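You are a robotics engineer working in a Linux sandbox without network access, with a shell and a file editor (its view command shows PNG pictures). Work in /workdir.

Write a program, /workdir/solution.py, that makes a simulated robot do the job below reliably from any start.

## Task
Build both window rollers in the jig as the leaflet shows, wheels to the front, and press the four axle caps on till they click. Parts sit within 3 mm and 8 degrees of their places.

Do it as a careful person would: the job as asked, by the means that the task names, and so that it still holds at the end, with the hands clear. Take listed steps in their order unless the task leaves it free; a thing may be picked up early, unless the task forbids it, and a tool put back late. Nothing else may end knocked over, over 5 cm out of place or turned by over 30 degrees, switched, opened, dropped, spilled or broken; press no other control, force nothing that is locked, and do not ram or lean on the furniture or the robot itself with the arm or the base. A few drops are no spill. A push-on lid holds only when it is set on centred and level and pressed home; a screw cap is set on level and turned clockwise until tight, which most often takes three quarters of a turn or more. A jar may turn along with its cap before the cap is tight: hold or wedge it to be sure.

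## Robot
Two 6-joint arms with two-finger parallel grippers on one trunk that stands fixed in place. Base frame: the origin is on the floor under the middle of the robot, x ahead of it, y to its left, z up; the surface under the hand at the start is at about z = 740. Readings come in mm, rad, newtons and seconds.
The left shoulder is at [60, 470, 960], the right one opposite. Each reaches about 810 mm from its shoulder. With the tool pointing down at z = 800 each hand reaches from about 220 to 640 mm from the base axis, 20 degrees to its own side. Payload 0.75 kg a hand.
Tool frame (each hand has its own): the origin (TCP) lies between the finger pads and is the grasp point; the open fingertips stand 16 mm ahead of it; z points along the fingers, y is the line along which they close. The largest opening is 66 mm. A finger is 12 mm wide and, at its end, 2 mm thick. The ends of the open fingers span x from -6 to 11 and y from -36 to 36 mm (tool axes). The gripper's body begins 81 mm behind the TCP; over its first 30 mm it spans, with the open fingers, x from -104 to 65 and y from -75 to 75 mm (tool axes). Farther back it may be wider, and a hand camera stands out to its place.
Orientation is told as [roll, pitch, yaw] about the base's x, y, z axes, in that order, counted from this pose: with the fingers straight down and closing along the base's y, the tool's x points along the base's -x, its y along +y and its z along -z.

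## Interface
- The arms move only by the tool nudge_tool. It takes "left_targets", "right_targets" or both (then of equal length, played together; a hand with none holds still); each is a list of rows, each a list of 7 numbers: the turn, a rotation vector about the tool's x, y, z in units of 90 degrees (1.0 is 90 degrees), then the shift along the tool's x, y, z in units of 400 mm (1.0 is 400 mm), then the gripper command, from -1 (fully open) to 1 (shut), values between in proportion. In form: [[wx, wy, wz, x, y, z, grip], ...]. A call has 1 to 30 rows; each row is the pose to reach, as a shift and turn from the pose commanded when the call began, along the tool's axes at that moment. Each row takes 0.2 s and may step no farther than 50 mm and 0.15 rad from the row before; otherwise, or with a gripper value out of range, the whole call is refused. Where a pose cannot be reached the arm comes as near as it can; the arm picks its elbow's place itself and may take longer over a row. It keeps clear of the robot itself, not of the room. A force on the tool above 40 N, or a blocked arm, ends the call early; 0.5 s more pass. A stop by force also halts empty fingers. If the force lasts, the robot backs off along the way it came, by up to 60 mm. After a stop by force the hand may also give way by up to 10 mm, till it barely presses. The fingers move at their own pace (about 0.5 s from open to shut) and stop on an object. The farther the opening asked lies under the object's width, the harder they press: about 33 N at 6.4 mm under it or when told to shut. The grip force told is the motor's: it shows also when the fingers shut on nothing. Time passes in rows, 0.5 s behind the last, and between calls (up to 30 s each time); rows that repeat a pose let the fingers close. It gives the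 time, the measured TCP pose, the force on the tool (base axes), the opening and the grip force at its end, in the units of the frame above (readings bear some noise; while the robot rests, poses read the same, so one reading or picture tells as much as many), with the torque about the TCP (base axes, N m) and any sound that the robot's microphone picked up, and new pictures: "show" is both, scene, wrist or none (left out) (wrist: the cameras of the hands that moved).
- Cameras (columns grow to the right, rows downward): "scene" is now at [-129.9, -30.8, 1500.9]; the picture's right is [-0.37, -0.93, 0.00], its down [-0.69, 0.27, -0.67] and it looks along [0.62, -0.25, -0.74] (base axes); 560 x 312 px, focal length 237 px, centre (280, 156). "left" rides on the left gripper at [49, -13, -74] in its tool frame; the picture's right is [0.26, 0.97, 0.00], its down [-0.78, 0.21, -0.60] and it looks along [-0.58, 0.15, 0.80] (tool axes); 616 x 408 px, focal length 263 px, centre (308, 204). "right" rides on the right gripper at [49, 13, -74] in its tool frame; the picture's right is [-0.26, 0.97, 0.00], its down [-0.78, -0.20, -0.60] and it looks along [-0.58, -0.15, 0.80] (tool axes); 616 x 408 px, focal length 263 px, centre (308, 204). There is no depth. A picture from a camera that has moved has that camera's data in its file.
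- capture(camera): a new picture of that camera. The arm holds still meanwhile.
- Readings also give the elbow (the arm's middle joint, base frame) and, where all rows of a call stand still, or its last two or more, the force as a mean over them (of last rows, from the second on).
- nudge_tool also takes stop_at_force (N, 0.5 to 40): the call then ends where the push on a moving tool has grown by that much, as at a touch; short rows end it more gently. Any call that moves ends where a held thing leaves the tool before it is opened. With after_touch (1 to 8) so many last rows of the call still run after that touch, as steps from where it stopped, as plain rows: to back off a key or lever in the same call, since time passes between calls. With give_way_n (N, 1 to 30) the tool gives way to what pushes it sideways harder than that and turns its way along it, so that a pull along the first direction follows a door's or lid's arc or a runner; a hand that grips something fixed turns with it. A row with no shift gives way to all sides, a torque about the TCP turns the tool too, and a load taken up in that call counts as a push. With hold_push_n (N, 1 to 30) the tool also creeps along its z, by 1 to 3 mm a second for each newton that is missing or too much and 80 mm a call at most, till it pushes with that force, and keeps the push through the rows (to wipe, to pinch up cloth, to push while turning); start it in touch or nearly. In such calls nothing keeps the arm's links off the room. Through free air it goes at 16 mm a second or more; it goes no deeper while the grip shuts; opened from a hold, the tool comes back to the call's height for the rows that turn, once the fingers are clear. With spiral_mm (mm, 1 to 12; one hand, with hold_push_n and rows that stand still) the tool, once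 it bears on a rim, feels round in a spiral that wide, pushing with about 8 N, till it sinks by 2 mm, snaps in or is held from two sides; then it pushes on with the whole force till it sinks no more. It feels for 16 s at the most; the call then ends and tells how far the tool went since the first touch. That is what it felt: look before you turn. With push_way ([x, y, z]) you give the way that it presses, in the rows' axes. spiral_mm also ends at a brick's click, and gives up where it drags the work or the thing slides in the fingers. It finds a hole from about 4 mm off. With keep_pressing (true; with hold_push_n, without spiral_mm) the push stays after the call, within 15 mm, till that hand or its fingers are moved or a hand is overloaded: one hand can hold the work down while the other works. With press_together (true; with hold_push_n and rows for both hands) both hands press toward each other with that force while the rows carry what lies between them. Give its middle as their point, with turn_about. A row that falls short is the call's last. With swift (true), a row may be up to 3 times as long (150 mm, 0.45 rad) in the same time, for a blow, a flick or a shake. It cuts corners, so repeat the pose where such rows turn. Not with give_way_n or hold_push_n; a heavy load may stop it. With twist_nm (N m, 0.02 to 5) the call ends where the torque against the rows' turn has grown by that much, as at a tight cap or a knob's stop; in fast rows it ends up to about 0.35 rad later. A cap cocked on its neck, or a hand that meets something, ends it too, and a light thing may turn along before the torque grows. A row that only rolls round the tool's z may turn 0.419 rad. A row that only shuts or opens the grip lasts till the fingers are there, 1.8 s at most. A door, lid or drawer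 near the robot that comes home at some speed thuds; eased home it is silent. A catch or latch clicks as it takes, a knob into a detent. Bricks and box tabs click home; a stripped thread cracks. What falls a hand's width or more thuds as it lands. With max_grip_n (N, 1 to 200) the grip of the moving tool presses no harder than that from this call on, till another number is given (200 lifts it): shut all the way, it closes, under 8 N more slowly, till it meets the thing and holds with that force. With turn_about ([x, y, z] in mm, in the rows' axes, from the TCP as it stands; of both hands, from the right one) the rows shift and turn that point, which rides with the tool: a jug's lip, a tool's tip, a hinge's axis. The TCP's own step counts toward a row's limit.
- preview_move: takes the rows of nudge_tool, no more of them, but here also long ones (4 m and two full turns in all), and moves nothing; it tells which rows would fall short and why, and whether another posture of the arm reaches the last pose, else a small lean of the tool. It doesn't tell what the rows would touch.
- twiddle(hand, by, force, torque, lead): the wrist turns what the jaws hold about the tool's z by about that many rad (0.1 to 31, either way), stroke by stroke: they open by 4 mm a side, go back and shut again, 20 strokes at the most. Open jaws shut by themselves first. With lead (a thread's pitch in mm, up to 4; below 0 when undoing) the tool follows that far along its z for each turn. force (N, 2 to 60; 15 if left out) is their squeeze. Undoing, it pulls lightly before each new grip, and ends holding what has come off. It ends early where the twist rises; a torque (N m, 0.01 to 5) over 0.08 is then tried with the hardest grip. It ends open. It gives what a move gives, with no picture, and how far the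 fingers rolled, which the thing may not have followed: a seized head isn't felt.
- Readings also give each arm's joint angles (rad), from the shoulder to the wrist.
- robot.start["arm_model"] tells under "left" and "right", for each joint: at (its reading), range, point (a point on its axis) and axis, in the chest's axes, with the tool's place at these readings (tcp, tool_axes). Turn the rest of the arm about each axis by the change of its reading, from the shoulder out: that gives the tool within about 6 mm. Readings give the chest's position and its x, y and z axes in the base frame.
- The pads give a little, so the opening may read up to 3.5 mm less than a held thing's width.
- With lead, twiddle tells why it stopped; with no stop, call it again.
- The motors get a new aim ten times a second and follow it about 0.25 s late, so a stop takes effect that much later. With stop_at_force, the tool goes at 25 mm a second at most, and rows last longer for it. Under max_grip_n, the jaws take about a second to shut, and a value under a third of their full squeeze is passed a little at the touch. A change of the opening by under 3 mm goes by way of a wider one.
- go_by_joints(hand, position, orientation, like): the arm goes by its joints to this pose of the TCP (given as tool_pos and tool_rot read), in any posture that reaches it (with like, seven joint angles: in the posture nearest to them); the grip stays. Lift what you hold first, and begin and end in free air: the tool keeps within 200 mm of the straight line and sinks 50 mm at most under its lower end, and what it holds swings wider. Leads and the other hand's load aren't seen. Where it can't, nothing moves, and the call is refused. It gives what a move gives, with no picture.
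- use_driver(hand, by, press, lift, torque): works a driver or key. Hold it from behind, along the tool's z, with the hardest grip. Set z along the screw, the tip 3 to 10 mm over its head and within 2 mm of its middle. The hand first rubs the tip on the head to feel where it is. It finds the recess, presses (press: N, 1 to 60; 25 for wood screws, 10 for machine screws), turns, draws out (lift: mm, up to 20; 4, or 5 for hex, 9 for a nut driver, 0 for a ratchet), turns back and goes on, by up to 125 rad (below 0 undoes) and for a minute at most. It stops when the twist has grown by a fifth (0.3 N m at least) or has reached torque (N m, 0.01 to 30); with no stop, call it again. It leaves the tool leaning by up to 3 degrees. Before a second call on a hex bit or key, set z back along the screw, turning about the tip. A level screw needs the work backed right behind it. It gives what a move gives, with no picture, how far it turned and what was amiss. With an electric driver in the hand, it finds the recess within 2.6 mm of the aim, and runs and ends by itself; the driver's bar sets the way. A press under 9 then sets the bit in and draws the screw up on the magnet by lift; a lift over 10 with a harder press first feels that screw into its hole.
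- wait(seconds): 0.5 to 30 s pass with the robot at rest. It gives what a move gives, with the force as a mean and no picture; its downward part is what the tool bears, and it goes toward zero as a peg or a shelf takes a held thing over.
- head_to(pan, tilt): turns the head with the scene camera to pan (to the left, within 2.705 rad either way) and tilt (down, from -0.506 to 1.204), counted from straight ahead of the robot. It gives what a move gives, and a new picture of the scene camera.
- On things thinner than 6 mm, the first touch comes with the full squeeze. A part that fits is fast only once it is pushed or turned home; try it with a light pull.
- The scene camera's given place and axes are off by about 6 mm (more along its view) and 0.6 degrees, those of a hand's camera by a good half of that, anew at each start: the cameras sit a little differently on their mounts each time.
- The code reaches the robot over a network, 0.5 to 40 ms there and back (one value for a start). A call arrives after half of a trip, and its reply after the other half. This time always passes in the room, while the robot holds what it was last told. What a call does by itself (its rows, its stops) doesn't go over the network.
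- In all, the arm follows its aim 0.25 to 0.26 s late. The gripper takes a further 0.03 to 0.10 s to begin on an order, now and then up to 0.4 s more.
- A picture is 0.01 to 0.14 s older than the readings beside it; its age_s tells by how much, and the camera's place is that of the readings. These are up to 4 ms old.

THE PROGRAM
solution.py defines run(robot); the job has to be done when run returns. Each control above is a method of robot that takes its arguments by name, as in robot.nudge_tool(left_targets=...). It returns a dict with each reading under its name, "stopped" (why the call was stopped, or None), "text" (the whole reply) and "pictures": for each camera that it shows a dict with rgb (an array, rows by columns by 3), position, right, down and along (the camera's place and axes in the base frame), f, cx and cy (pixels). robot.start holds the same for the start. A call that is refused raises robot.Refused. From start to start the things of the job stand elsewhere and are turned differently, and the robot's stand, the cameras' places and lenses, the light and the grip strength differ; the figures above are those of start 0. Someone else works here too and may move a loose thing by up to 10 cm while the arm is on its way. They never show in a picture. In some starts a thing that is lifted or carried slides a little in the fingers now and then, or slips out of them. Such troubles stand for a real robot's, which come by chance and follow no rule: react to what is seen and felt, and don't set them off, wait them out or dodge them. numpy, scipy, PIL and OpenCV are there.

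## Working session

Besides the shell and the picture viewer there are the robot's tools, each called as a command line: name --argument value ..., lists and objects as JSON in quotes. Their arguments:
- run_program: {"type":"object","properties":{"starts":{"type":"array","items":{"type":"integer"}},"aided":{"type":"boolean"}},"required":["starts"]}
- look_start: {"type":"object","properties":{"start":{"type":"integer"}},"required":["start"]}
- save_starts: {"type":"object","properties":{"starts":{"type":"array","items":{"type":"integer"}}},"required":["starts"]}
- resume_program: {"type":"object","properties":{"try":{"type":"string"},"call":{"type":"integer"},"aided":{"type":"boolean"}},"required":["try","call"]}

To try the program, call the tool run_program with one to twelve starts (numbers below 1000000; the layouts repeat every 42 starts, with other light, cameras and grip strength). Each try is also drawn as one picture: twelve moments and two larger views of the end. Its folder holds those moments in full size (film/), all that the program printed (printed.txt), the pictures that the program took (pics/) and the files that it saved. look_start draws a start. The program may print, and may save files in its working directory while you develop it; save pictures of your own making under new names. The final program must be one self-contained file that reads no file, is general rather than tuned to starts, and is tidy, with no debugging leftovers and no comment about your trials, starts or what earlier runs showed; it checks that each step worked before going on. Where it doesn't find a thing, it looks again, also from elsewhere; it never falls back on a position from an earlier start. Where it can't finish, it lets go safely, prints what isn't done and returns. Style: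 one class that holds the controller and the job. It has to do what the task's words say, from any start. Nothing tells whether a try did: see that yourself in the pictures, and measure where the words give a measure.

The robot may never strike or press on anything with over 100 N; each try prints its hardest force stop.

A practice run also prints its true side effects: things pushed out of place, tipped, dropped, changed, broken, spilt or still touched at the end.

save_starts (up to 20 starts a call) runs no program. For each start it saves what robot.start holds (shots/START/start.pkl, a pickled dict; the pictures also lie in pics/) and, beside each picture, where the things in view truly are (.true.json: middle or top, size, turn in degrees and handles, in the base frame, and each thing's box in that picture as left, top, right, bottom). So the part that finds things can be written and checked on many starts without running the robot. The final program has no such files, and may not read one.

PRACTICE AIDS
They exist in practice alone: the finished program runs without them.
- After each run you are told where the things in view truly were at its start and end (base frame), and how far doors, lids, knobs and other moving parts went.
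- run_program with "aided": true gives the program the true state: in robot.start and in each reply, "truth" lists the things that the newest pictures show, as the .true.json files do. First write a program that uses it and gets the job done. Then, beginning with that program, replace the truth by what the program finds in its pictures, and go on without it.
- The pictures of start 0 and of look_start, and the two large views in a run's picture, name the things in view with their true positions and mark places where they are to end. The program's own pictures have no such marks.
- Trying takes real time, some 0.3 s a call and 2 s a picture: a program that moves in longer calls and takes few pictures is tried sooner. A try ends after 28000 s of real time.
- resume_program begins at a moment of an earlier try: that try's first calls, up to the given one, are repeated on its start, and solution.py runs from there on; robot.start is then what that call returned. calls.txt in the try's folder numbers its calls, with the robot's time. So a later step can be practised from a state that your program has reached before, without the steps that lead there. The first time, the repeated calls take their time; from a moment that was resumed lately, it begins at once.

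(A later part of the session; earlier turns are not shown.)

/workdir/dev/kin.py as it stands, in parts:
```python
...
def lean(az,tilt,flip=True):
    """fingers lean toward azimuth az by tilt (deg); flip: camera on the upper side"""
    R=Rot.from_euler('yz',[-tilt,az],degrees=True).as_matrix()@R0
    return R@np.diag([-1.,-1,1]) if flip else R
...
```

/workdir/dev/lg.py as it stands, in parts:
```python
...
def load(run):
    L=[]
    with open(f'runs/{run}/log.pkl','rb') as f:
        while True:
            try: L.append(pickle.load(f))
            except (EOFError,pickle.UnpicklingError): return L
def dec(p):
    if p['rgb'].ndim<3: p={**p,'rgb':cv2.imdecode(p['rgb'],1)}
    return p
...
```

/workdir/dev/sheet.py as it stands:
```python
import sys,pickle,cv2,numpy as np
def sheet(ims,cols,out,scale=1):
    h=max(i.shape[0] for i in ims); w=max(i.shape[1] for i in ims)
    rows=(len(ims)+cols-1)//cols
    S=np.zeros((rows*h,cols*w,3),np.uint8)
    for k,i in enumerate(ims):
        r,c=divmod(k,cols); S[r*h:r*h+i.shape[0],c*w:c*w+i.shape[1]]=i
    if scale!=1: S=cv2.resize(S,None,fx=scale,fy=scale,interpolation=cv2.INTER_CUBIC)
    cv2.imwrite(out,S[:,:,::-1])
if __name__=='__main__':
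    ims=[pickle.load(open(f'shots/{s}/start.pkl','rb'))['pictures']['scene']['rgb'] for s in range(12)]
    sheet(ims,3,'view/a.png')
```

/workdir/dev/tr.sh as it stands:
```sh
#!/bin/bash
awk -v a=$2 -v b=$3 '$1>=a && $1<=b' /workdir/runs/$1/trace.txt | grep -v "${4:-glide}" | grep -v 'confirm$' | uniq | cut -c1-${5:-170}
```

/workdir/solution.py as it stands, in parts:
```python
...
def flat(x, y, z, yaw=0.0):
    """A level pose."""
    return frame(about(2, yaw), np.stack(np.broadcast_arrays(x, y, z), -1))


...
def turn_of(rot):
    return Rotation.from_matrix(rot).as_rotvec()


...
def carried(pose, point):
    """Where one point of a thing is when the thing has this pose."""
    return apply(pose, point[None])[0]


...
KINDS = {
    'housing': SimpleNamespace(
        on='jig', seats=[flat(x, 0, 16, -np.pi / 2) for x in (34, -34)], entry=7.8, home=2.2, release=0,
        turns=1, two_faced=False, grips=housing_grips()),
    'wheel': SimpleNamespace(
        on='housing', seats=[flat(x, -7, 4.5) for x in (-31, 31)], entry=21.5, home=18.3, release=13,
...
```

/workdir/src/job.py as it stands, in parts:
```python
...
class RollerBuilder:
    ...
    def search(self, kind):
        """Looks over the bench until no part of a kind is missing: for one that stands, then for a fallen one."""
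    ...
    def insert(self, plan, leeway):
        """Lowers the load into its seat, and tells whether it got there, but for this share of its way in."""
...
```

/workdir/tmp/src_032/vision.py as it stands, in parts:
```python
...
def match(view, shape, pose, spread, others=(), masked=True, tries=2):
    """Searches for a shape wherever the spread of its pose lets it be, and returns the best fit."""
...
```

```bash
cd /workdir && dev/tr.sh 033_start422 507 540 "glide" 150; dev/tr.sh 033_start422 640 653 glide 150
```

```text
 507   look r n 15
 507 search
 507 PLAN plate right grip w24 az111 lean46 cost 5.3 [ 506.  -234.8  740.   179.5] -> [619.3 -12.1 770.9 -90.9] seat clock 1008.7 cpu 138
 507 pick
 509  fly right [ 0.77  0.93  1.08 -0.71  1.52 -0.92] err [-2 -5  9  1 -9  3]
 510   look r n 15
 511  slide err [ 2.13  2.33 -1.48] z 43.0 dq [  2  76 -23  -3 -41  43] da [  1  69 -11   0 -50  52] lag [-2 11  9  5 -1 -5]
 512   look r n 15
 513  open 35 35.1
 514  slide err [0.83 2.1  0.39] z 28.0 dq [  0  16  12   0 -28  30] da [ -6  17  23   7 -31  30] lag [ 4 11 -3 -1  2  0]
 515  slide err [ 0.1   0.5  -0.46] z 22.0 dq [-1 14 -2  0 -4  3] da [ -1  15 -19   0   0   0] lag [ 4 10 14 -1 -2  3]
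 516  slide err [ 0.24 -0.91  0.53] z 11.3 dq [ -3  25 -14   1  -2   1] da [ -1  28 -17   0   0   0] lag [ 2  6 18 -1 -5  4]
 517  open 0 22.6
 518  slide err [-0.39 -0.8  -1.37] z 40.0 dq [  0 -59  21   2  31 -28] da [ -2 -91  32   3  31 -30] lag [ 3 41  0 -1 -4  3]
 519  look r pl*=0.87/0.5/3 n 15
 519   held [-10.39  -1.75  20.05] tilt [-0.16 -1.08] w 22.6
 519 place
 520  slide err [-0.52 -1.49 -2.94] z 66.0 dq [ -1 -51  13   2  31 -27] da [  0 -52  10   1  34 -30] lag [ 2 43  3 -1 -7  6]
 521  fly right [ 0.78  1.1   0.74 -0.54  0.6  -2.32] err [-2  3 -9  6  2 -6]
 522  look r ji=0.86/0.2/4 pl*=0.77/0.5/2 n 15
 522   held [-10.43  -1.74  20.28] tilt [ 0.49 -0.59] w 22.6
 522  align
 523   slide err [-0.74  0.95  0.08] z 53.2 dq [  4  19  -9 -12  -1  19] da [  7  18  -7 -21  -6  19] lag [-1 14  8 11  8 -3]
 524   look r ji=0.82/0.2/3 pl*=0.77/0.5/2 n 15
 524    held [-10.34  -1.66  20.04] tilt [-0.18 -0.01] w 22.6
 525   slide err [-2.01 -1.44 -3.99] z 53.2 dq [ -2 -16  53 -34 -41  33] da [ -7 -43  46 -20 -32  23] lag [ 3 42 15 -4 -2  7]
 526   look r ji=0.73/0.2/2 ji!0.79/0.2/6 pl*=0.78/0.5/2 n 15
 526    held [-10.23  -1.57  19.61] tilt [-0.51 -0.34] w 22.6
 527   slide err [-1.62 -0.81 -3.06] z 53.2 dq [ 0 -1  3 -2 -7  7] da [ -3  -5  12   1 -18   6] lag [ 5 44  7 -7  9  8]
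 528   look r ji=0.75/0.2/2 pl*=0.80/0.5/2 n 15
 528    held [-10.06  -1.52  19.26] tilt [-0.53 -0.24] w 22.6
 529   slide err [ 0.97 -1.7  -2.34] z 53.2 dq [ -7  -2  10  -2 -23   3] da [ -3  -6  12 -13 -19  13] lag [ 2 48  5  4  4 -2]
 530   look r pl*=0.78/0.5/1 n 15
 530    held [-9.86 -1.56 19.09] tilt [ 0.41 -0.52] w 22.6
 531    slide err [-0.54 -1.17 -0.53] z 48.7 dq [  2   2   6 -11  -6  10] da [  6  40 -10   0   0   0] lag [-2  9 22 -7 -1  8]
 531   lower to 17.8 got 17.3 [-7.5, -7.6, 2.0]
 532   look r ji=0.80/0.2/2 pl*=0.81/0.5/1 n 15
 532    held [-9.81 -1.53 18.98] tilt [ 0.14 -0.58] w 22.6
 533    slide err [-0.41 -1.29  0.49] z 44.7 dq [ 0  9 -9  3  5 -1] da [ 1 11 -6  0  0  0] lag [-2  6 19 -3  3  7]
 533   lower to 13.8 got 14.3 [-0.9, -1.7, 0.8]
 533  insert
 534    slide err [ 2.16 -0.03  3.32] z 36.7 dq [ -1  22 -23  -8  -4   3] da [  1  24 -21   0   0   0] lag [ -4   4  17 -11  -1  10]
 534   lower to 5.8 got 9.1 [-5.7, -7.3, 4.1]
 535    slide err [2.53 0.44 6.89] z 29.4 dq [-2  9 -6  6 -5  3] da [ 0 16 -9  0  0  0] lag [-6 -3 19 -5 -6 13]
 535   lower to -1.5 got 5.4 [-5.9, -5.8, 5.6]
 536    slide err [1.78 0.26 4.26] z 29.4 dq [ 0  1  8 -7 -9  7] da [-2 -2 17  0  0  0] lag [ -4   0  11 -12 -15  19]
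 536   lower to -1.5 got 2.8 [4.6, 4.8, 5.3]
 536  align
 537   slide err [-1.77 -0.48 -1.67] z 53.2 dq [  4 -47  28  17  25 -18] da [  1 -92  28   2  10   0] lag [-1 45 11  4  0  1]
 538   look r pl*=0.42/0.4/6 n 15
 538    held [-11.2   -1.62  18.37] tilt [ 0.69 -0.63] w 3.0
 538   MISHAP align the plate slipped out
 538 free_hand
 539  open 0 3.0
 540  slide err [-0.65 -0.97 -3.22] z 78.0 dq [  0 -21   1  24  23 -30] da [ -4 -26   2  26  24 -25] lag [ 2 49 10  3  1 -3]
 640  slide err [1.07 0.39 0.5 ] z 11.3 dq [ -1  33 -23   1   2   0] da [  1  32 -16   0   0   0] lag [-3  6  9  5 -3  1]
 641  open 0 22.6
 642  slide err [ 0.08 -0.22 -1.37] z 40.0 dq [ -1 -62  15   8  33 -38] da [ -4 -93  27  10  36 -40] lag [ 0 38 -3  2 -5 -2]
 643  look r pl*=0.83/0.5/4 n 15
 643   held [-9.38 -2.21 20.89] tilt [ 0.07 -0.45] w 22.6
 643 place
 644  slide err [-0.47 -0.66 -1.11] z 66.0 dq [ -2 -56   7   8  39 -37] da [ -1 -56   6   7  36 -40] lag [ 0 37 -2  3 -3  0]
 645  fly right [ 0.78  1.1   0.74 -0.53  0.59 -2.33] err [ 1  2  1 -5 -4  5]
 646  look r ji=0.82/0.2/2 pl*=0.80/0.5/2 n 15
 646   held [-9.5  -2.04 21.01] tilt [ 0.5  -0.04] w 22.6
 646  align
 647   slide err [-1.07 -2.31 -4.88] z 53.2 dq [ -1   3  38 -35 -35  26] da [ -1   1  57 -43 -39  35] lag [ 2 11  3  1  4  2]
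 648   look r ji=0.73/0.2/2 pl*=0.75/0.5/2 n 15
 648    held [-9.47 -1.87 20.62] tilt [-0.81  0.3 ] w 22.6
 649   slide err [-1.26 -0.68 -2.82] z 53.2 dq [  0 -10  21 -18 -30  23] da [ -1 -45  18 -18 -29  21] lag [ 3 46  7  2  3  3]
 650   look r ji=0.75/0.2/1 pl*=0.76/0.5/1 n 15
 650    held [-9.33 -1.86 20.52] tilt [-0.25 -0.5 ] w 22.6
 651   slide err [ 0.03 -1.25 -1.8 ] z 53.2 dq [ -5  -6  11   6 -17  -9] da [ -4  -6   7  14 -13 -13] lag [ 1 45 12 -7 -1  7]
 652   look r pl*!0.21/0.4/4 n 15
 652    held [-9.33 -1.86 20.52] tilt [ 0.11 -0.65] w 3.0
 652   MISHAP align the plate slipped out
 652 free_hand
 653  open 0 3.0
```

```bash
cd /workdir && cat > dev/stat4.py <<'E'
import glob,re,collections,sys
S=collections.defaultdict(list)
for f in sorted(glob.glob('runs/0[1-9][0-9]_start*/trace.txt')):
    if int(f[5:8])<int(sys.argv[1]): continue
    T=open(f).read(); parts=re.split(r'\n(?= *\d+ +PLAN )',T)
    for p in parts[1:]:
        m=re.match(r' *(\d+) +PLAN (\w+) (\w+) grip w(\d+) az(-?\d+) lean(\d+).*?(seat|HOP)',p)
        if not m or m[2]!=sys.argv[2] or m[4]!=sys.argv[3] or re.search('DROP '+m[2],p) or 'held' not in p and 'left the tool' not in p: continue
        mis=re.search(r'(\d+) +MISHAP \w+ (.*)',p)
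        lost=mis and ('slipped' in mis[2] or 'left the tool' in mis[2] or 'cannot be seen' in mis[2] or 'does not' in mis[2])
        stage=''
        if lost:
            before=p[:mis.start()]; stage=re.findall(r'\d +(pick|place|align|insert|release)\n',before)[-1]+str(len(re.findall(r'\d +align\n',before)))
        S[(m[3],int(m[5]),int(m[6]) if int(m[6])>38 else 0)].append(lost and '%s_%s:%s %s %s'%(f[5:8],f.split('start')[1].split('/')[0],mis[1],stage,mis[2][-6:]))
for k in sorted(S): print(k,len(S[k]),sum(map(bool,S[k])),[f for f in S[k] if f])
E
python dev/stat4.py 15 plate 24; echo; python dev/stat4.py 15 spacer 32
```

```text
('left', -90, 0) 1 0 []
('left', 78, 39) 2 0 []
('left', 78, 43) 1 0 []
('left', 90, 0) 10 0 []
('right', -90, 0) 6 0 []
('right', -78, 0) 1 0 []
('right', 78, 0) 6 1 ['019_257:319 align3 ed out']
('right', 90, 0) 29 1 ['029_365:468 pick0 ed one']
('right', 90, 39) 1 0 []
('right', 90, 43) 2 1 ['033_452:357 pick0 ed one']
('right', 102, 0) 8 0 []
('right', 102, 39) 13 2 ['021_314:496 insert4  go in', '028_356:383 place0 ed one']
('right', 102, 43) 2 0 []
('right', 102, 75) 1 0 []
('right', 111, 0) 4 2 ['025_338:413 insert2 ed one', '033_422:437 align2 ed out']
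('right', 111, 39) 3 0 []
('right', 111, 46) 22 10 ['025_326:431 align2 ed out', '025_326:492 align2 ed out', '025_338:549 align3 ed out', '028_352:426 align3 ed out', '028_352:473 pick0 ed one', '033_422:538 align2 ed out', '033_422:598 align2 ed out', '033_422:652 align1 ed out', '033_422:711 align2 ed out', '033_452:443 align2 ed out']

('left', 45, 46) 1 0 []
('left', 50, 0) 2 0 []
('left', 55, 0) 5 1 ['027_344:251 place0 ed one']
('left', 55, 43) 4 1 ['028_352:284 place0 ed out']
('left', 55, 46) 1 1 ['018_226:345 release2  right']
('left', 60, 0) 1 1 ['018_211:257 place0 ed out']
('left', 135, 0) 1 0 []
('right', 120, 46) 1 0 []
('right', 125, 0) 5 1 ['028_352:230 place0 ed out']
('right', 125, 43) 10 6 ['033_422:348 place0 ed out', '033_464:334 insert4  go in', '033_464:387 insert4  go in', '033_464:446 insert4  go in', '033_464:503 insert4  go in', '033_464:556 insert4  go in']
('right', 135, 39) 1 0 []
('right', 135, 46) 1 0 []
('right', 140, 39) 1 0 []
('right', 140, 43) 3 1 ['017_2:330 place0 ed one']
```

```bash
cd /workdir && cat dev/ps.py; sed -n 1,221p src/kin.py
```

```text
"""ps.py RUN a b [step]: contact sheet of the saved pictures"""
import cv2,glob,numpy as np,sys
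fs=[f for f in sorted(glob.glob('runs/%s/pics/*.png'%sys.argv[1])) if int(sys.argv[2])<=int(f.split('/')[-1].split('_')[0])<=int(sys.argv[3]) and 'scene' not in f]
fs=fs[::int(sys.argv[4]) if len(sys.argv)>4 else 1][:20]
ims=[cv2.putText(cv2.resize(cv2.imread(f),(370,245),interpolation=cv2.INTER_AREA),f.split('/')[-1][:-4],(5,20),0,0.6,(0,255,255),2) for f in fs]
ims+=[0*ims[0]]*(-len(ims)%4)
cv2.imwrite('view/v.png',np.vstack([np.hstack(ims[i:i+4]) for i in range(0,len(ims),4)]))
"""Builds two window rollers in their jig, in the leaflet's order: housings, wheels, spacers, plates, caps.

The arms' readings are too coarse for this. So edge models of the things are matched in the hand cameras' pictures,
and a Kalman filter learns from each match both where the things are and by how much the arms err.

Lengths are in mm and angles in rad. A pose is a 4 x 4 matrix, a twist is a shift followed by a rotation vector, a
spread is a covariance (or a list of standard deviations), and q holds the six joint angles of an arm.
"""
import re
from types import SimpleNamespace

import cv2
import numpy as np
from scipy.spatial.transform import Rotation

TABLE = 740.0
DOWN, UP = np.diag([-1.0, 1.0, -1.0]), np.array([0.0, 0.0, 1.0])


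# Poses.

def ramp(value, low, high):
    """Rises from 0 to 1 as the value goes from low to high."""
    return np.clip((value - low) / (high - low), 0, 1)


def about(axis, angle):
    """The rotation about the x, y or z axis (0, 1 or 2) by one or many angles."""
    angle = np.asarray(angle, float)
    i, j = (axis + 1) % 3, (axis + 2) % 3
    rot = np.zeros(angle.shape + (3, 3))
    rot[..., axis, axis] = 1
    rot[..., i, i] = rot[..., j, j] = np.cos(angle)
    rot[..., j, i] = np.sin(angle)
    rot[..., i, j] = -np.sin(angle)
    return rot


def frame(rot, pos):
    rot, pos = np.asarray(rot, float), np.asarray(pos, float)
    out = np.zeros(np.broadcast_shapes(rot.shape[:-2], pos.shape[:-1]) + (4, 4))
    out[..., :3, :3], out[..., :3, 3], out[..., 3, 3] = rot, pos, 1
    return out


def flat(x, y, z, yaw=0.0):
    """A level pose."""
    return frame(about(2, yaw), np.stack(np.broadcast_arrays(x, y, z), -1))


def turn(vector):
    return cv2.Rodrigues(np.asarray(vector, float))[0]


def turn_of(rot):
    return Rotation.from_matrix(rot).as_rotvec()


def yaw_of(pose):
    return np.arctan2(pose[1, 0] - pose[0, 1], pose[0, 0] + pose[1, 1])


def apply(pose, points):
    return points @ np.swapaxes(pose[..., :3, :3], -1, -2) + pose[..., None, :3, 3]


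def carried(pose, point):
    """Where one point of a thing is when the thing has this pose."""
    return apply(pose, point[None])[0]


def shifted(pose, twist):
    """The pose moved and turned about its own origin, along the axes it is given in."""
    return frame(turn(twist[3:]) @ pose[..., :3, :3], pose[..., :3, 3] + twist[:3])


def raised(pose, height):
    return frame(pose[..., :3, :3], pose[..., :3, 3] + np.multiply.outer(height, UP))


def twist_between(pose, goal):
    return np.r_[goal[:3, 3] - pose[:3, 3], turn_of(goal[:3, :3] @ pose[:3, :3].T)]


def lever(offset):
    """What a twist at one point comes to at another point, that far away."""
    return np.block([[np.eye(3), np.cross(offset, np.eye(3))], [np.zeros((3, 3)), np.eye(3)]])


def twist_axes(rot):
    """The matrix that turns both halves of a twist."""
    return np.kron(np.eye(2), rot)


# The arms.

HANDS = ('left', 'right')
SHOULDER = {'left': np.array([60.0, 470.0, 960.0]), 'right': np.array([60.0, -470.0, 960.0])}
SENSE = {'left': np.array([-1, 1, 1, -1, 1, -1]), 'right': np.ones(6)}  # The signs of the joints' readings.
UPPER, FORE, HAND = np.hypot(59.55, 300.0), 300.0, 199.75  # The links' lengths.
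BEND = np.arctan2(59.55, 300.0)  # The crook of the upper arm.
STIFFNESS = np.array([43.0, 265.0, 227.0, 10.0, 37.0, 10.4])  # Of the joints, in N m per rad.
TIP = np.array([3.55, 0.0, 16.2])  # The middle between the fingertips, in tool axes.
WIDE = 66.0  # The largest opening.


def nominal_mount(side):
    """A hand camera's pose in tool axes; the side is 1 for the left hand and -1 for the right."""
    rot = [[side * 0.2559, -0.7757, -0.5769], [0.9667, side * 0.2053, side * 0.1528], [0, -0.5967, 0.8024]]
    return frame(Rotation.from_matrix(rot).as_matrix(), [48.56, -side * 12.9, -73.5])


MOUNT = {'left': nominal_mount(1), 'right': nominal_mount(-1)}


def forward(hand, q):
    """Tool pose and, for each joint, a point on its axis and the axis."""
    q = np.moveaxis(q, -1, 0)
    yaw = about(2, q[0])
    arm = yaw @ about(1, q[1] + q[2])
    rolled = arm @ about(2, q[3])
    rot = rolled @ about(1, q[4]) @ about(2, q[5])
    elbow = SHOULDER[hand] + UPPER * (yaw @ about(1, q[1] + BEND))[..., 2]
    wrist = elbow + FORE * arm[..., 2]
    points = np.stack(np.broadcast_arrays(SHOULDER[hand], SHOULDER[hand], elbow, wrist, wrist, wrist), -2)
    axes = np.stack([yaw[..., 2], yaw[..., 1], yaw[..., 1], arm[..., 2], rolled[..., 1], rot[..., 2]], -2)
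    return frame(rot, wrist + HAND * rot[..., 2]), points, axes


def jacobian(hand, q, point):
    """How each joint shifts and turns a point that rides with the tool."""
    _, points, axes = forward(hand, q)
    return np.vstack([np.cross(axes, point - points).T, axes.T])


def inverse(hand, pose):
    """Joint angles (elbow up, wrist bent forward) of one or many poses; NaN where too far."""
    wrist = pose[..., :3, 3] - HAND * pose[..., :3, 2] - SHOULDER[hand]
    cosine = ((wrist ** 2).sum(-1) - UPPER ** 2 - FORE ** 2) / (2 * UPPER * FORE)
    fold = np.arccos(np.where(np.abs(cosine) <= 1, cosine, np.nan))
    yaw = np.arctan2(wrist[..., 1], wrist[..., 0])
    pitch = (np.arctan2(np.hypot(wrist[..., 0], wrist[..., 1]), wrist[..., 2])
             - np.arctan2(FORE * np.sin(fold), UPPER + FORE * np.cos(fold)))
    rest = np.swapaxes(about(2, yaw) @ about(1, pitch + fold), -1, -2) @ pose[..., :3, :3]
    return np.stack([yaw, pitch - BEND, fold + BEND, np.arctan2(rest[..., 1, 2], rest[..., 0, 2]),
                     np.arccos(np.clip(rest[..., 2, 2], -1, 1)),
                     np.arctan2(rest[..., 2, 1], -rest[..., 2, 0])], -1)


def leaning(azimuth, lean):
    """Tool axes with the fingers leaning toward the azimuth and the camera on their upper side."""
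    return about(2, azimuth) @ about(1, -np.asarray(lean)) @ np.diag([1.0, -1.0, -1.0])


def read_pose(reply, hand):
    rot = Rotation.from_euler('xyz', reply[hand + '_tool_rot']).as_matrix() @ DOWN
    return frame(rot, reply[hand + '_tool_pos'])


def read_joints(reply, hand):
    """The coarse joint readings, sharpened by the reading of the tool's pose."""
    q = np.delete(reply[hand + '_joint angles'], 2) * SENSE[hand]
    pose, grain = forward(hand, q)[0], np.repeat([0.08, 0.0004], 3)
    slopes = jacobian(hand, q, pose[:3, 3]) / grain[:, None]
    gap = twist_between(pose, read_pose(reply, hand)) / grain
    return q + np.linalg.solve(slopes.T @ slopes + np.eye(6) / 0.0006 ** 2, slopes.T @ gap)


def friction_lag(hand, q):
    """How far each joint rests from its aim after it has turned forward, and after it has turned back."""
    tool, points, axes = forward(hand, q)
    shoulder, elbow, wrist = points[..., 1, :], points[..., 2, :], points[..., 3, :]
    weights = [(7.8, (shoulder + elbow) / 2), (7.4, (elbow + wrist) / 2),
               (8.3, 0.55 * wrist + 0.45 * tool[..., :3, 3])]
    load = [sum(weight * (np.cross(UP, middle - points[..., joint, :]) * axes[..., joint, :]).sum(-1)
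                for weight, middle in weights[joint - 1:]) / 1000 for joint in (1, 2, 3)]
    load = np.stack([0 * load[0], *load, 0 * load[0], 0 * load[0]], -1)
    return ((load * [0, 0.85, 0, 9, 0, 0] + [-1.9, -0.65, 1, -2.7, -3.4, -4.2]) / 1000,
            (load * [0, 4.26, 5.04, 9, 0, 0] + [1.9, 2.77, -2.8, 2.7, 4.1, 4.2]) / 1000)


def awkwardness(q):
    """A cost for a posture, which grows toward the joints' limits and is endless beyond them."""
    within = ((q > (-2.6, -1.6, 0.43, -1.9, 0.28, -2.92)) & (q < (2.6, 1.2, 2.7, 1.9, 2.08, 2.92))).all(-1)
    cost = 3.5 * ramp(q[..., 1], 1.05, 1.2) ** 3 + ramp(-q[..., 4], -0.6, -0.28) ** 2 + 0.4 * q[..., 3] ** 2
    return np.where(within, cost + ramp(np.abs(q[..., 5]), 2.6, 2.92) + ramp(q[..., 4], 1.8, 2.08), np.inf)


def finger_corners(width):
    """Corners of the convex pieces of each finger, from its tip to its slide, in tool axes."""
    tip = [(-1.4, 0, 16.2), (8.5, 0, 16.2), (-1.4, 2, 16.2), (8.5, 2, 16.2)]
    waist = [(-16.3, 3.4, -26), (17.3, 3.4, -26), (-16.3, 20, -26), (17.3, 20, -26)]
    root = [(-27, 2.5, -56), (27, 2.5, -56), (-27, 26, -56), (27, 26, -56)]
    knuckle = [(-18, 10, -36), (22.5, 10, -36), (-18, 24, -36), (22.5, 24, -36)]
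    slide = [(-27, 3, -80), (27, 3, -80), (-27, 30, -80), (27, 30, -80)]
    pieces = np.array([tip + waist, waist + root, knuckle + root, root + slide]) + [0, width / 2, 0]
    return np.concatenate([pieces, pieces * [1, -1, 1]])


def finger_points(opening):
    """Points all over both fingers, in tool axes."""
    low, high = finger_corners(0)[:2].reshape(2, 2, 4, 3).transpose(1, 0, 2, 3)
    cuts = [low[0] + share * (high[0] - low[0]) for share in (0, 0.08, 0.17, 0.28, 0.4, 0.6, 0.8, 1)] + [high[1]]
    points = np.concatenate([np.concatenate([cut, (cut + cut[[1, 3, 0, 2]]) / 2]) for cut in cuts])
    points = points + np.multiply.outer(opening, [[0, 0.5, 0]])
    return np.concatenate([points, points * [1, -1, 1]], -2)


def body_points(hand, q, tool):
    """Points on the gripper's rail, bracket, camera and wrist, and under the forearm."""
    own = [(x, y, z) for x, z in ((-25, -81), (25, -81), (-35, -111)) for y in np.linspace(-75, 75, 9)]
    own += [(x, y, z) for x, z in ((-104, -97), (-85, -94), (-65, -90), (65, -68), (80, -110)) for y in (-28, 0, 28)]
    own += [(x, y, z) for x, y in ((-38, 0), (38, 0), (0, -38), (0, 38)) for z in (-140, -170, -200, -230)]
    _, points, axes = forward(hand, q)
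    forearm = [points[..., 3, :] + share * (points[..., 2, :] - points[..., 3, :]) + side * axes[..., 1, :] - 40 * UP
               for share in (0, 0.1, 0.2, 0.35) for side in (-25, 0, 25)]
    return np.concatenate([apply(tool, np.array(own, float)), np.stack(forearm, -2)], -2)


def tip_height(tool):
    return carried(tool, TIP)[2] - TABLE
```

```bash
cd /workdir && python - <<'E'
import cv2,glob,numpy as np
ims=[]
for n in (643,646,648,650,652,519,530,538):
    f=glob.glob('runs/033_start422/pics/%03d_*.png'%n)[0]
    im=cv2.imread(f)[90:330,150:470]
    ims.append(cv2.putText(cv2.resize(im,None,fx=1.25,fy=1.25,interpolation=cv2.INTER_CUBIC),str(n),(5,20),0,0.6,(0,255,255),2))
cv2.imwrite('view/v.png',np.vstack([np.hstack(ims[:4]),np.hstack(ims[4:])]))
E
```

```text
Traceback (most recent call last):
  File "<stdin>", line 4, in <module>
IndexError: list index out of range
```

View /workdir/view/v.png

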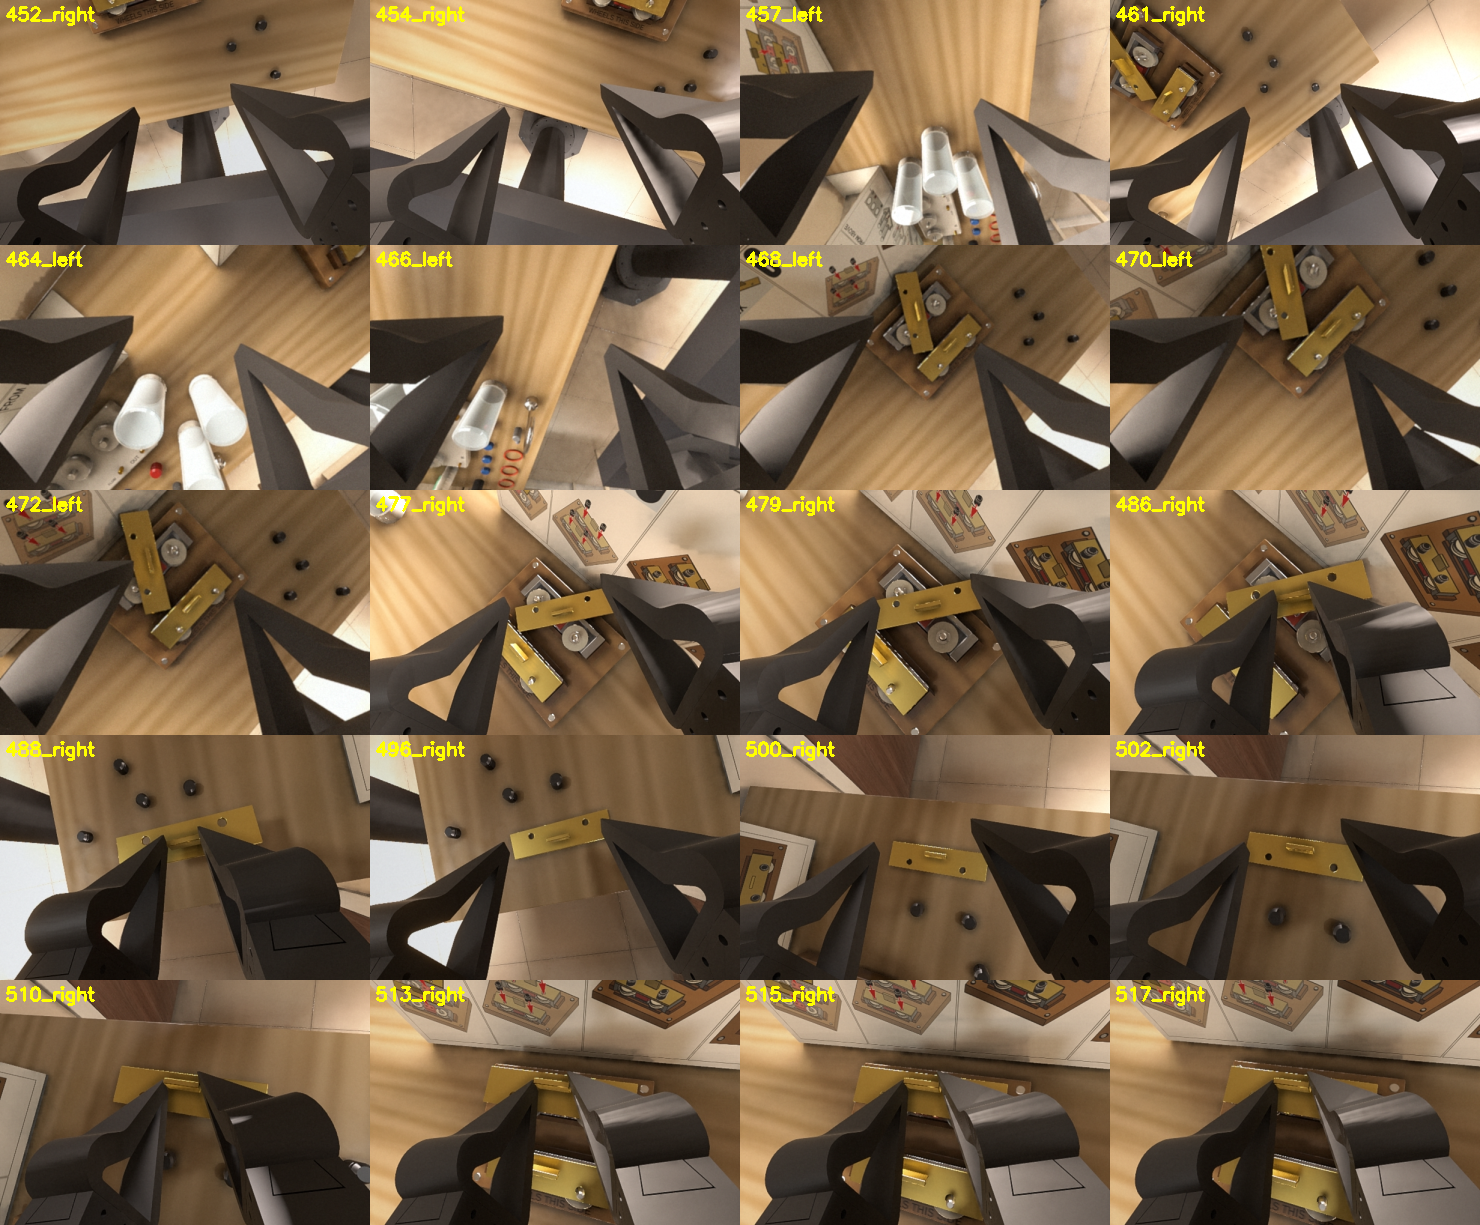

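```bash
cd /workdir && ls runs/033_start422 runs/033_start422/pics | head -30; ls runs/033_start422/pics | wc -l; cat dev/lg.py; cat dev/zoom.py | head -30
```

```text
runs/033_start422:
calls.txt
film
film.png
hang.txt
log.pkl
pics
printed.txt
solution.py
trace.txt

runs/033_start422/pics:
000_left.json
000_left.png
000_right.json
000_right.png
000_scene.json
000_scene.png
006_left.json
006_left.png
010_left.json
010_left.png
012_left.json
012_left.png
015_left.json
015_left.png
018_left.json
018_left.png
020_left.json
020_left.png
482
import pickle,cv2,numpy as np,glob,os
np.set_printoptions(suppress=True,precision=3,linewidth=170)
def load(run):
    L=[]
    with open(f'runs/{run}/log.pkl','rb') as f:
        while True:
            try: L.append(pickle.load(f))
            except (EOFError,pickle.UnpicklingError): return L
def dec(p):
    if p['rgb'].ndim<3: p={**p,'rgb':cv2.imdecode(p['rgb'],1)}
    return p
def crop(im,x0,y0,x1,y1,k=4,gamma=1):
    c=im[y0:y1,x0:x1]
    if gamma!=1: c=(255*(c/255.)**gamma).astype(np.uint8)
    return cv2.resize(c,None,fx=k,fy=k,interpolation=cv2.INTER_CUBIC)
from sheet import sheet
import pickle,sys,cv2,numpy as np
from sheet import sheet
def load(run): return pickle.load(open(f'runs/{run}/log.pkl','rb'))
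def pic(L,i): 
    P=L[i][2]['pictures']; return [p for c,p in P.items() if c!='scene'][0] if len(P)>1 else list(P.values())[0]
def crop(im,x0,y0,x1,y1,k=4,grid=20,gamma=1):
    c=im[y0:y1,x0:x1]
    if gamma!=1: c=(255*(c/255.)**gamma).astype(np.uint8)
    c=cv2.resize(c,None,fx=k,fy=k,interpolation=cv2.INTER_CUBIC)
    if grid:
        for x in range((x0//grid+1)*grid,x1,grid):
            cv2.line(c,(int((x-x0)*k),0),(int((x-x0)*k),8),(0,255,0)); cv2.putText(c,str(x),(int((x-x0)*k)-10,20),0,0.35,(0,255,0))
        for y in range((y0//grid+1)*grid,y1,grid):
            cv2.line(c,(0,int((y-y0)*k)),(8,int((y-y0)*k)),(0,255,0)); cv2.putText(c,str(y),(8,int((y-y0)*k)+4),0,0.35,(0,255,0))
    return c
```

```bash
cd /workdir && cat > dev/cs.py <<'E'
"""cs.py RUN n n n ...: crops of the pictures taken at these calls"""
import cv2,glob,numpy as np,sys
fs=sorted(glob.glob('runs/%s/pics/*.png'%sys.argv[1])); ims=[]
for n in map(int,sys.argv[2:]):
    f=min(fs,key=lambda f:abs(int(f.split('/')[-1].split('_')[0])-n))
    im=cv2.imread(f)[70:250,160:440]
    ims.append(cv2.putText(cv2.resize(im,None,fx=1.7,fy=1.7,interpolation=cv2.INTER_CUBIC),f.split('/')[-1][:-4],(5,20),0,0.6,(0,255,255),2))
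ims+=[0*ims[0]]*(-len(ims)%3)
cv2.imwrite('view/v.png',np.vstack([np.hstack(ims[i:i+3]) for i in range(0,len(ims),3)]))
E
python dev/cs.py 033_start422 643 650 652 519 532 538
```

```text
(no output)
```

View /workdir/view/v.png

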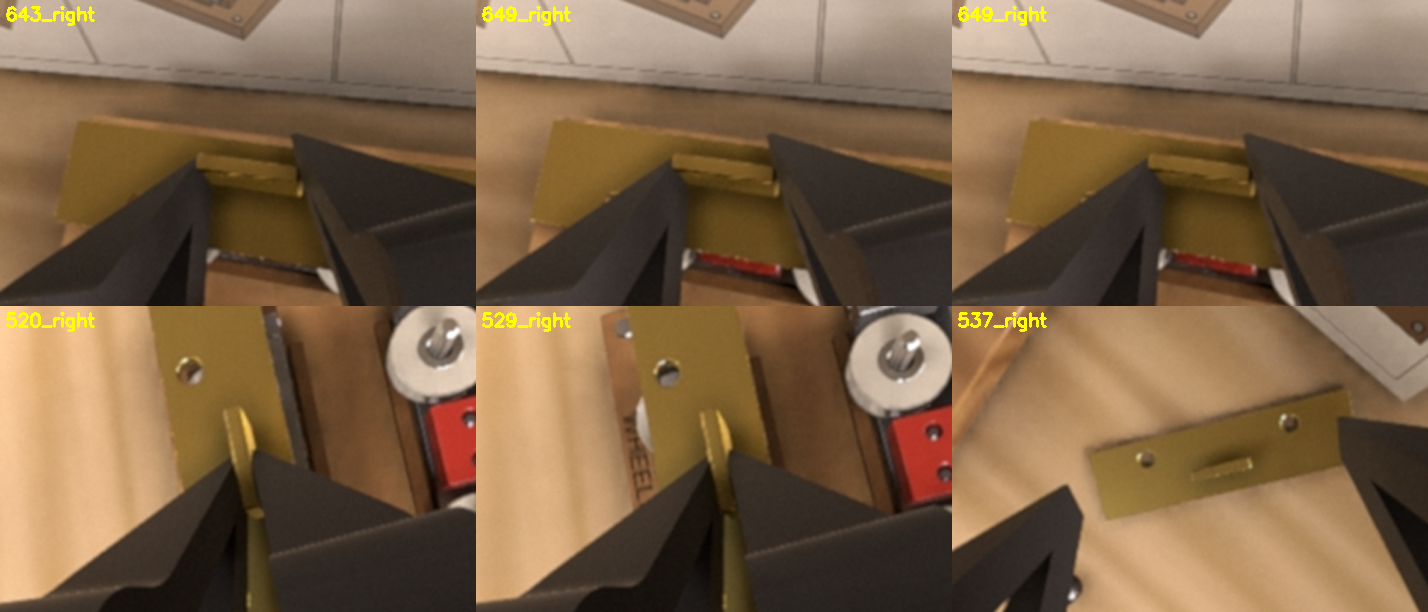

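```bash
cd /workdir && cat > dev/cs.py <<'E'
"""cs.py RUN n n n ...: crops of the pictures taken at these calls"""
import cv2,glob,numpy as np,sys
sys.path.insert(0,'dev')
from lg import load,dec
L=[e for e in load(sys.argv[1]) if e[0] not in ('look','survey')]; ims=[]
for n in map(int,sys.argv[2:]):
    p=dec(list(L[n][2]['pictures'].values())[0])['rgb'][70:250,160:440,::-1]
    ims.append(cv2.putText(cv2.resize(p,None,fx=1.7,fy=1.7,interpolation=cv2.INTER_CUBIC),str(n),(5,20),0,0.6,(0,255,255),2))
ims+=[0*ims[0]]*(-len(ims)%3)
cv2.imwrite('view/v.png',np.vstack([np.hstack(ims[i:i+3]) for i in range(0,len(ims),3)]))
E
python dev/cs.py 033_start422 643 650 652 519 532 538
```

```text
(no output)
```

View /workdir/view/v.png

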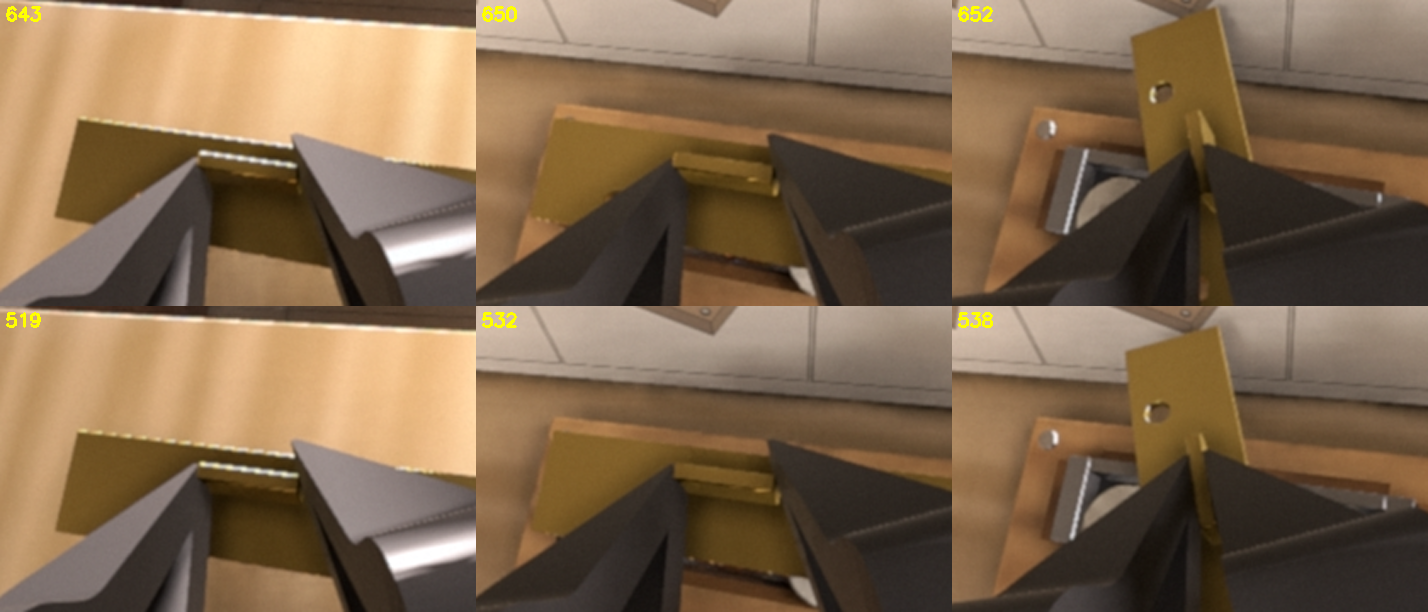

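```bash
cd /workdir && cat > dev/creep.py <<'E'
import sys,re,numpy as np
sys.path.insert(0,'dev'); sys.path.insert(0,'.')
from lg import load
import solution as S
run,kind,w,az=sys.argv[1:5]
L=load(run); T=open('runs/%s/trace.txt'%run).read()
plans=[(int(m[1]),m[0]) for m in re.finditer(r'(?m)^ *(\d+) +PLAN .*',T)]+[(9999,'')]
calls=[e for e in L if e[0] not in ('look','survey')]
for (a,txt),(b,_) in zip(plans,plans[1:]):
    m=re.search(r'PLAN %s (\w+) grip w%s az(%s) lean(\d+)'%(kind,w,az),txt)
    if not m: continue
    g=min([g for g in S.KINDS[kind].grips if abs(g.width-int(w))<.6],key=lambda g:abs(np.degrees(np.arctan2(g.pose[1,2],g.pose[0,2]))-int(m[2]))+abs(np.degrees(g.lean)-int(m[3])))
    print(txt[:90])
    for name,_,o in L:
        if name=='look' and a<o['n']<b:
            for k,h,pose,seat in o['things']:
                if h:
                    fit=[f for f in o['fits'] if f[1]][-1]
                    d=np.linalg.inv(pose); d2=np.linalg.inv(o['mount']@fit[6])
                    if kind=='spacer':
                        d,d2=[min([S.flat(0,0,0,t)@x for t in (0,np.pi)],key=lambda y:np.abs(y-g.pose).sum()) for x in (d,d2)]
                    f=lambda d:np.r_[S.carried(d,S.TIP)-S.carried(g.pose,S.TIP),np.degrees(S.turn_of(d[:3,:3]@g.pose[:3,:3].T))].round(1)
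                    r=calls[o['n']][2]
                    print('  ',o['n'],r['clock'],f(d),f(d2),o['width'],r[o['hand']+'_gripper_force'])
E
python dev/creep.py 033_start422 plate 24 111
```

```text
 406 PLAN plate right grip w24 az111 lean33 cost 2.3 [ 599.1 -189.9  740.3 -147.5] -> [551
   419 843.1 [-0.1 -0.4  1.7  0.1 -2.1  1.3] [ 0.1 -0.4  3.6  0.1 -2.1  1.3] 22.6 33.1
   422 849.2 [ 0.3 -0.3  1.6  0.1 -0.3  1.5] [ 0.2 -0.3  1.4 -0.   0.2  1.6] 22.6 33.6
   424 852.3 [ 0.4 -0.2  0.8  0.3  1.2  1.8] [ 0.  -0.2 -1.   0.2  1.7  1.9] 22.6 33.0
   426 855.6 [ 0.4 -0.2 -0.1  0.3  2.2  2. ] [ 0.1 -0.2 -2.   0.2  2.5  2.1] 22.6 33.4
   428 858.8 [ 0.5 -0.4  0.2 -0.5  1.2  1.9] [ 0.6 -0.4  1.  -0.6  0.9  1.8] 22.6 32.8
   430 862.1 [ 0.5 -0.5  0.8 -0.8  0.4  1.8] [ 0.7 -0.5  2.3 -0.7  0.2  1.8] 22.6 32.4
   432 865.5 [ 0.4 -0.2  0.1  0.1  1.8  2.1] [ 0.1 -0.2 -1.7  0.1  2.3  2.2] 22.6 32.7
   437 874.9 [ 0.4 -0.2  0.1  0.1  1.8  2.1] [ 0.8 -0.7 -0.  -0.   0.7  1.6] 3.0 32.7
 507 PLAN plate right grip w24 az111 lean46 cost 5.3 [ 506.  -234.8  740.   179.5] -> [619
   519 1033.3 [ 0.1  0.5  1.6 -0.4 -0.9 -0.5] [ 0.4  0.2  3.2 -0.4 -0.9 -0.5] 22.6 33.1
   522 1040.5 [ 0.2  0.2  1.9  0.5 -0.3 -0.3] [ 0.3  0.   2.4  0.6 -0.2 -0.2] 22.6 33.1
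   524 1043.0 [ 0.2  0.2  1.8  0.8  0.3 -0.1] [0.1 0.3 1.3 0.8 0.5 0. ] 22.6 32.9
   526 1045.9 [0.1 0.3 1.4 1.  0.8 0.1] [-0.1  0.5  0.5  1.   0.9  0.2] 22.6 32.8
   528 1048.7 [0.1 0.4 1.1 1.1 1.2 0.3] [-0.1  0.6  0.3  1.1  1.3  0.4] 22.6 32.7
   530 1051.3 [0.  0.4 0.8 1.2 0.9 0.2] [-0.1  0.5  0.3  1.3  0.7  0.2] 22.6 33.5
   532 1055.0 [0.  0.4 0.7 1.2 1.  0.3] [-0.1  0.5  0.4  1.1  1.   0.3] 22.6 32.7
   538 1066.2 [-0.6  1.8  1.2  0.7  0.5  0.9] [-0.5  1.9  2.   0.7  0.3  1.2] 3.0 32.9
 571 PLAN plate right grip w24 az111 lean46 cost 6.0 [ 448.1 -235.8  740.   179.4] -> [619
   583 1157.4 [ 0.5 -0.2  1.6 -0.1 -1.2  0.2] [ 0.9 -0.6  3.8 -0.  -1.2  0.2] 22.6 32.7
   586 1164.3 [ 0.4 -0.4  1.5  0.8  0.   0.5] [ 0.3 -0.4  1.1  0.8  0.4  0.7] 22.6 33.0
   588 1167.4 [ 0.4 -0.4  1.2  1.2  0.6  0.7] [ 0.2 -0.2  0.3  1.3  0.8  0.8] 22.6 33.0
   590 1170.6 [ 0.2 -0.3  1.   1.2  0.6  0.8] [ 0.  -0.2  0.4  1.2  0.6  0.8] 22.6 32.9
   592 1174.5 [ 0.1 -0.2  0.7  1.2  0.8  0.9] [-0.2  0.  -0.3  1.2  0.8  0.9] 22.6 33.1
   598 1186.2 [ 0.1 -0.2  0.7  1.2  0.8  0.9] [-0.5  0.9  0.8  1.7  1.9  0.6] 3.0 32.5
 631 PLAN plate right grip w24 az111 lean46 cost 7.0 [ 446.8 -235.4  740.   179. ] -> [619
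   643 1276.1 [ 0.9 -0.6  1.5 -0.3 -0.6  0.4] [ 1.4 -0.9  3.5 -0.3 -0.6  0.4] 22.6 33.2
   646 1283.2 [ 0.8 -0.9  1.8  0.6 -0.2  0.7] [ 0.8 -1.   2.   0.7 -0.1  0.8] 22.6 33.3
   648 1286.2 [ 0.6 -0.8  1.6  1.1  0.3  1. ] [ 0.4 -0.6  0.7  1.1  0.4  1.1] 22.6 33.7
   650 1289.4 [ 0.7 -0.8  1.4  1.   0.6  1.2] [ 0.6 -0.7  1.1  0.9  0.7  1.3] 22.6 33.2
   652 1292.2 [ 0.7 -0.8  1.4  1.   0.6  1.2] [0.6 0.2 1.2 1.4 0.3 0.3] 3.0 33.0
 685 PLAN plate right grip w24 az111 lean46 cost 7.9 [ 444.6 -234.4  740.   179.5] -> [619
   697 1382.4 [ 0.9 -0.4  0.7  0.3 -0.6  0.6] [ 1.3 -0.8  2.9  0.4 -0.6  0.6] 22.6 32.6
   700 1389.5 [ 0.8 -0.6  0.9  1.4  0.2  0.9] [ 0.7 -0.7  0.8  1.5  0.4  1. ] 22.6 32.8
   702 1392.5 [ 0.6 -0.5  0.5  1.6  0.7  1.2] [ 0.3 -0.3 -0.5  1.6  0.9  1.3] 22.6 32.6
   704 1395.2 [ 0.5 -0.5  0.3  1.5  0.9  1.3] [ 0.3 -0.4 -0.4  1.5  1.   1.3] 22.6 32.9
   706 1399.0 [ 0.3 -0.4  0.1  1.4  0.9  1.4] [ 0.2 -0.4 -0.4  1.4  1.   1.4] 22.6 33.0
   711 1408.1 [ 0.3 -0.4  0.1  1.4  0.9  1.4] [0.2 0.1 0.4 1.7 1.2 0.9] 3.0 33.3
 752 PLAN plate right grip w24 az111 lean46 cost 8.9 [ 446.1 -234.5  740.   179.2] -> [619
   764 1511.8 [ 0.5  0.2  1.  -0.2 -0.7 -0.1] [ 0.9 -0.2  3.2 -0.2 -0.7 -0.1] 22.6 33.0
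   767 1518.9 [0.3 0.  1.1 0.7 0.2 0.4] [0.1 0.  0.8 0.7 0.5 0.6] 22.6 32.7
   769 1522.0 [0.1 0.1 0.7 1.1 0.9 0.7] [-0.1  0.3 -0.2  1.1  1.1  0.8] 22.6 33.7
   771 1524.5 [0.1 0.2 0.4 1.1 1.2 0.8] [-0.1  0.3 -0.3  1.1  1.3  0.9] 22.6 32.7
   773 1527.0 [-0.1  0.2  0.2  1.2  1.2  0.9] [-0.2  0.4 -0.5  1.2  1.2  0.9] 22.6 32.8
   775 1530.8 [-0.1  0.3 -0.1  1.2  1.3  0.9] [-0.3  0.4 -0.7  1.2  1.3  0.9] 22.6 32.9
```

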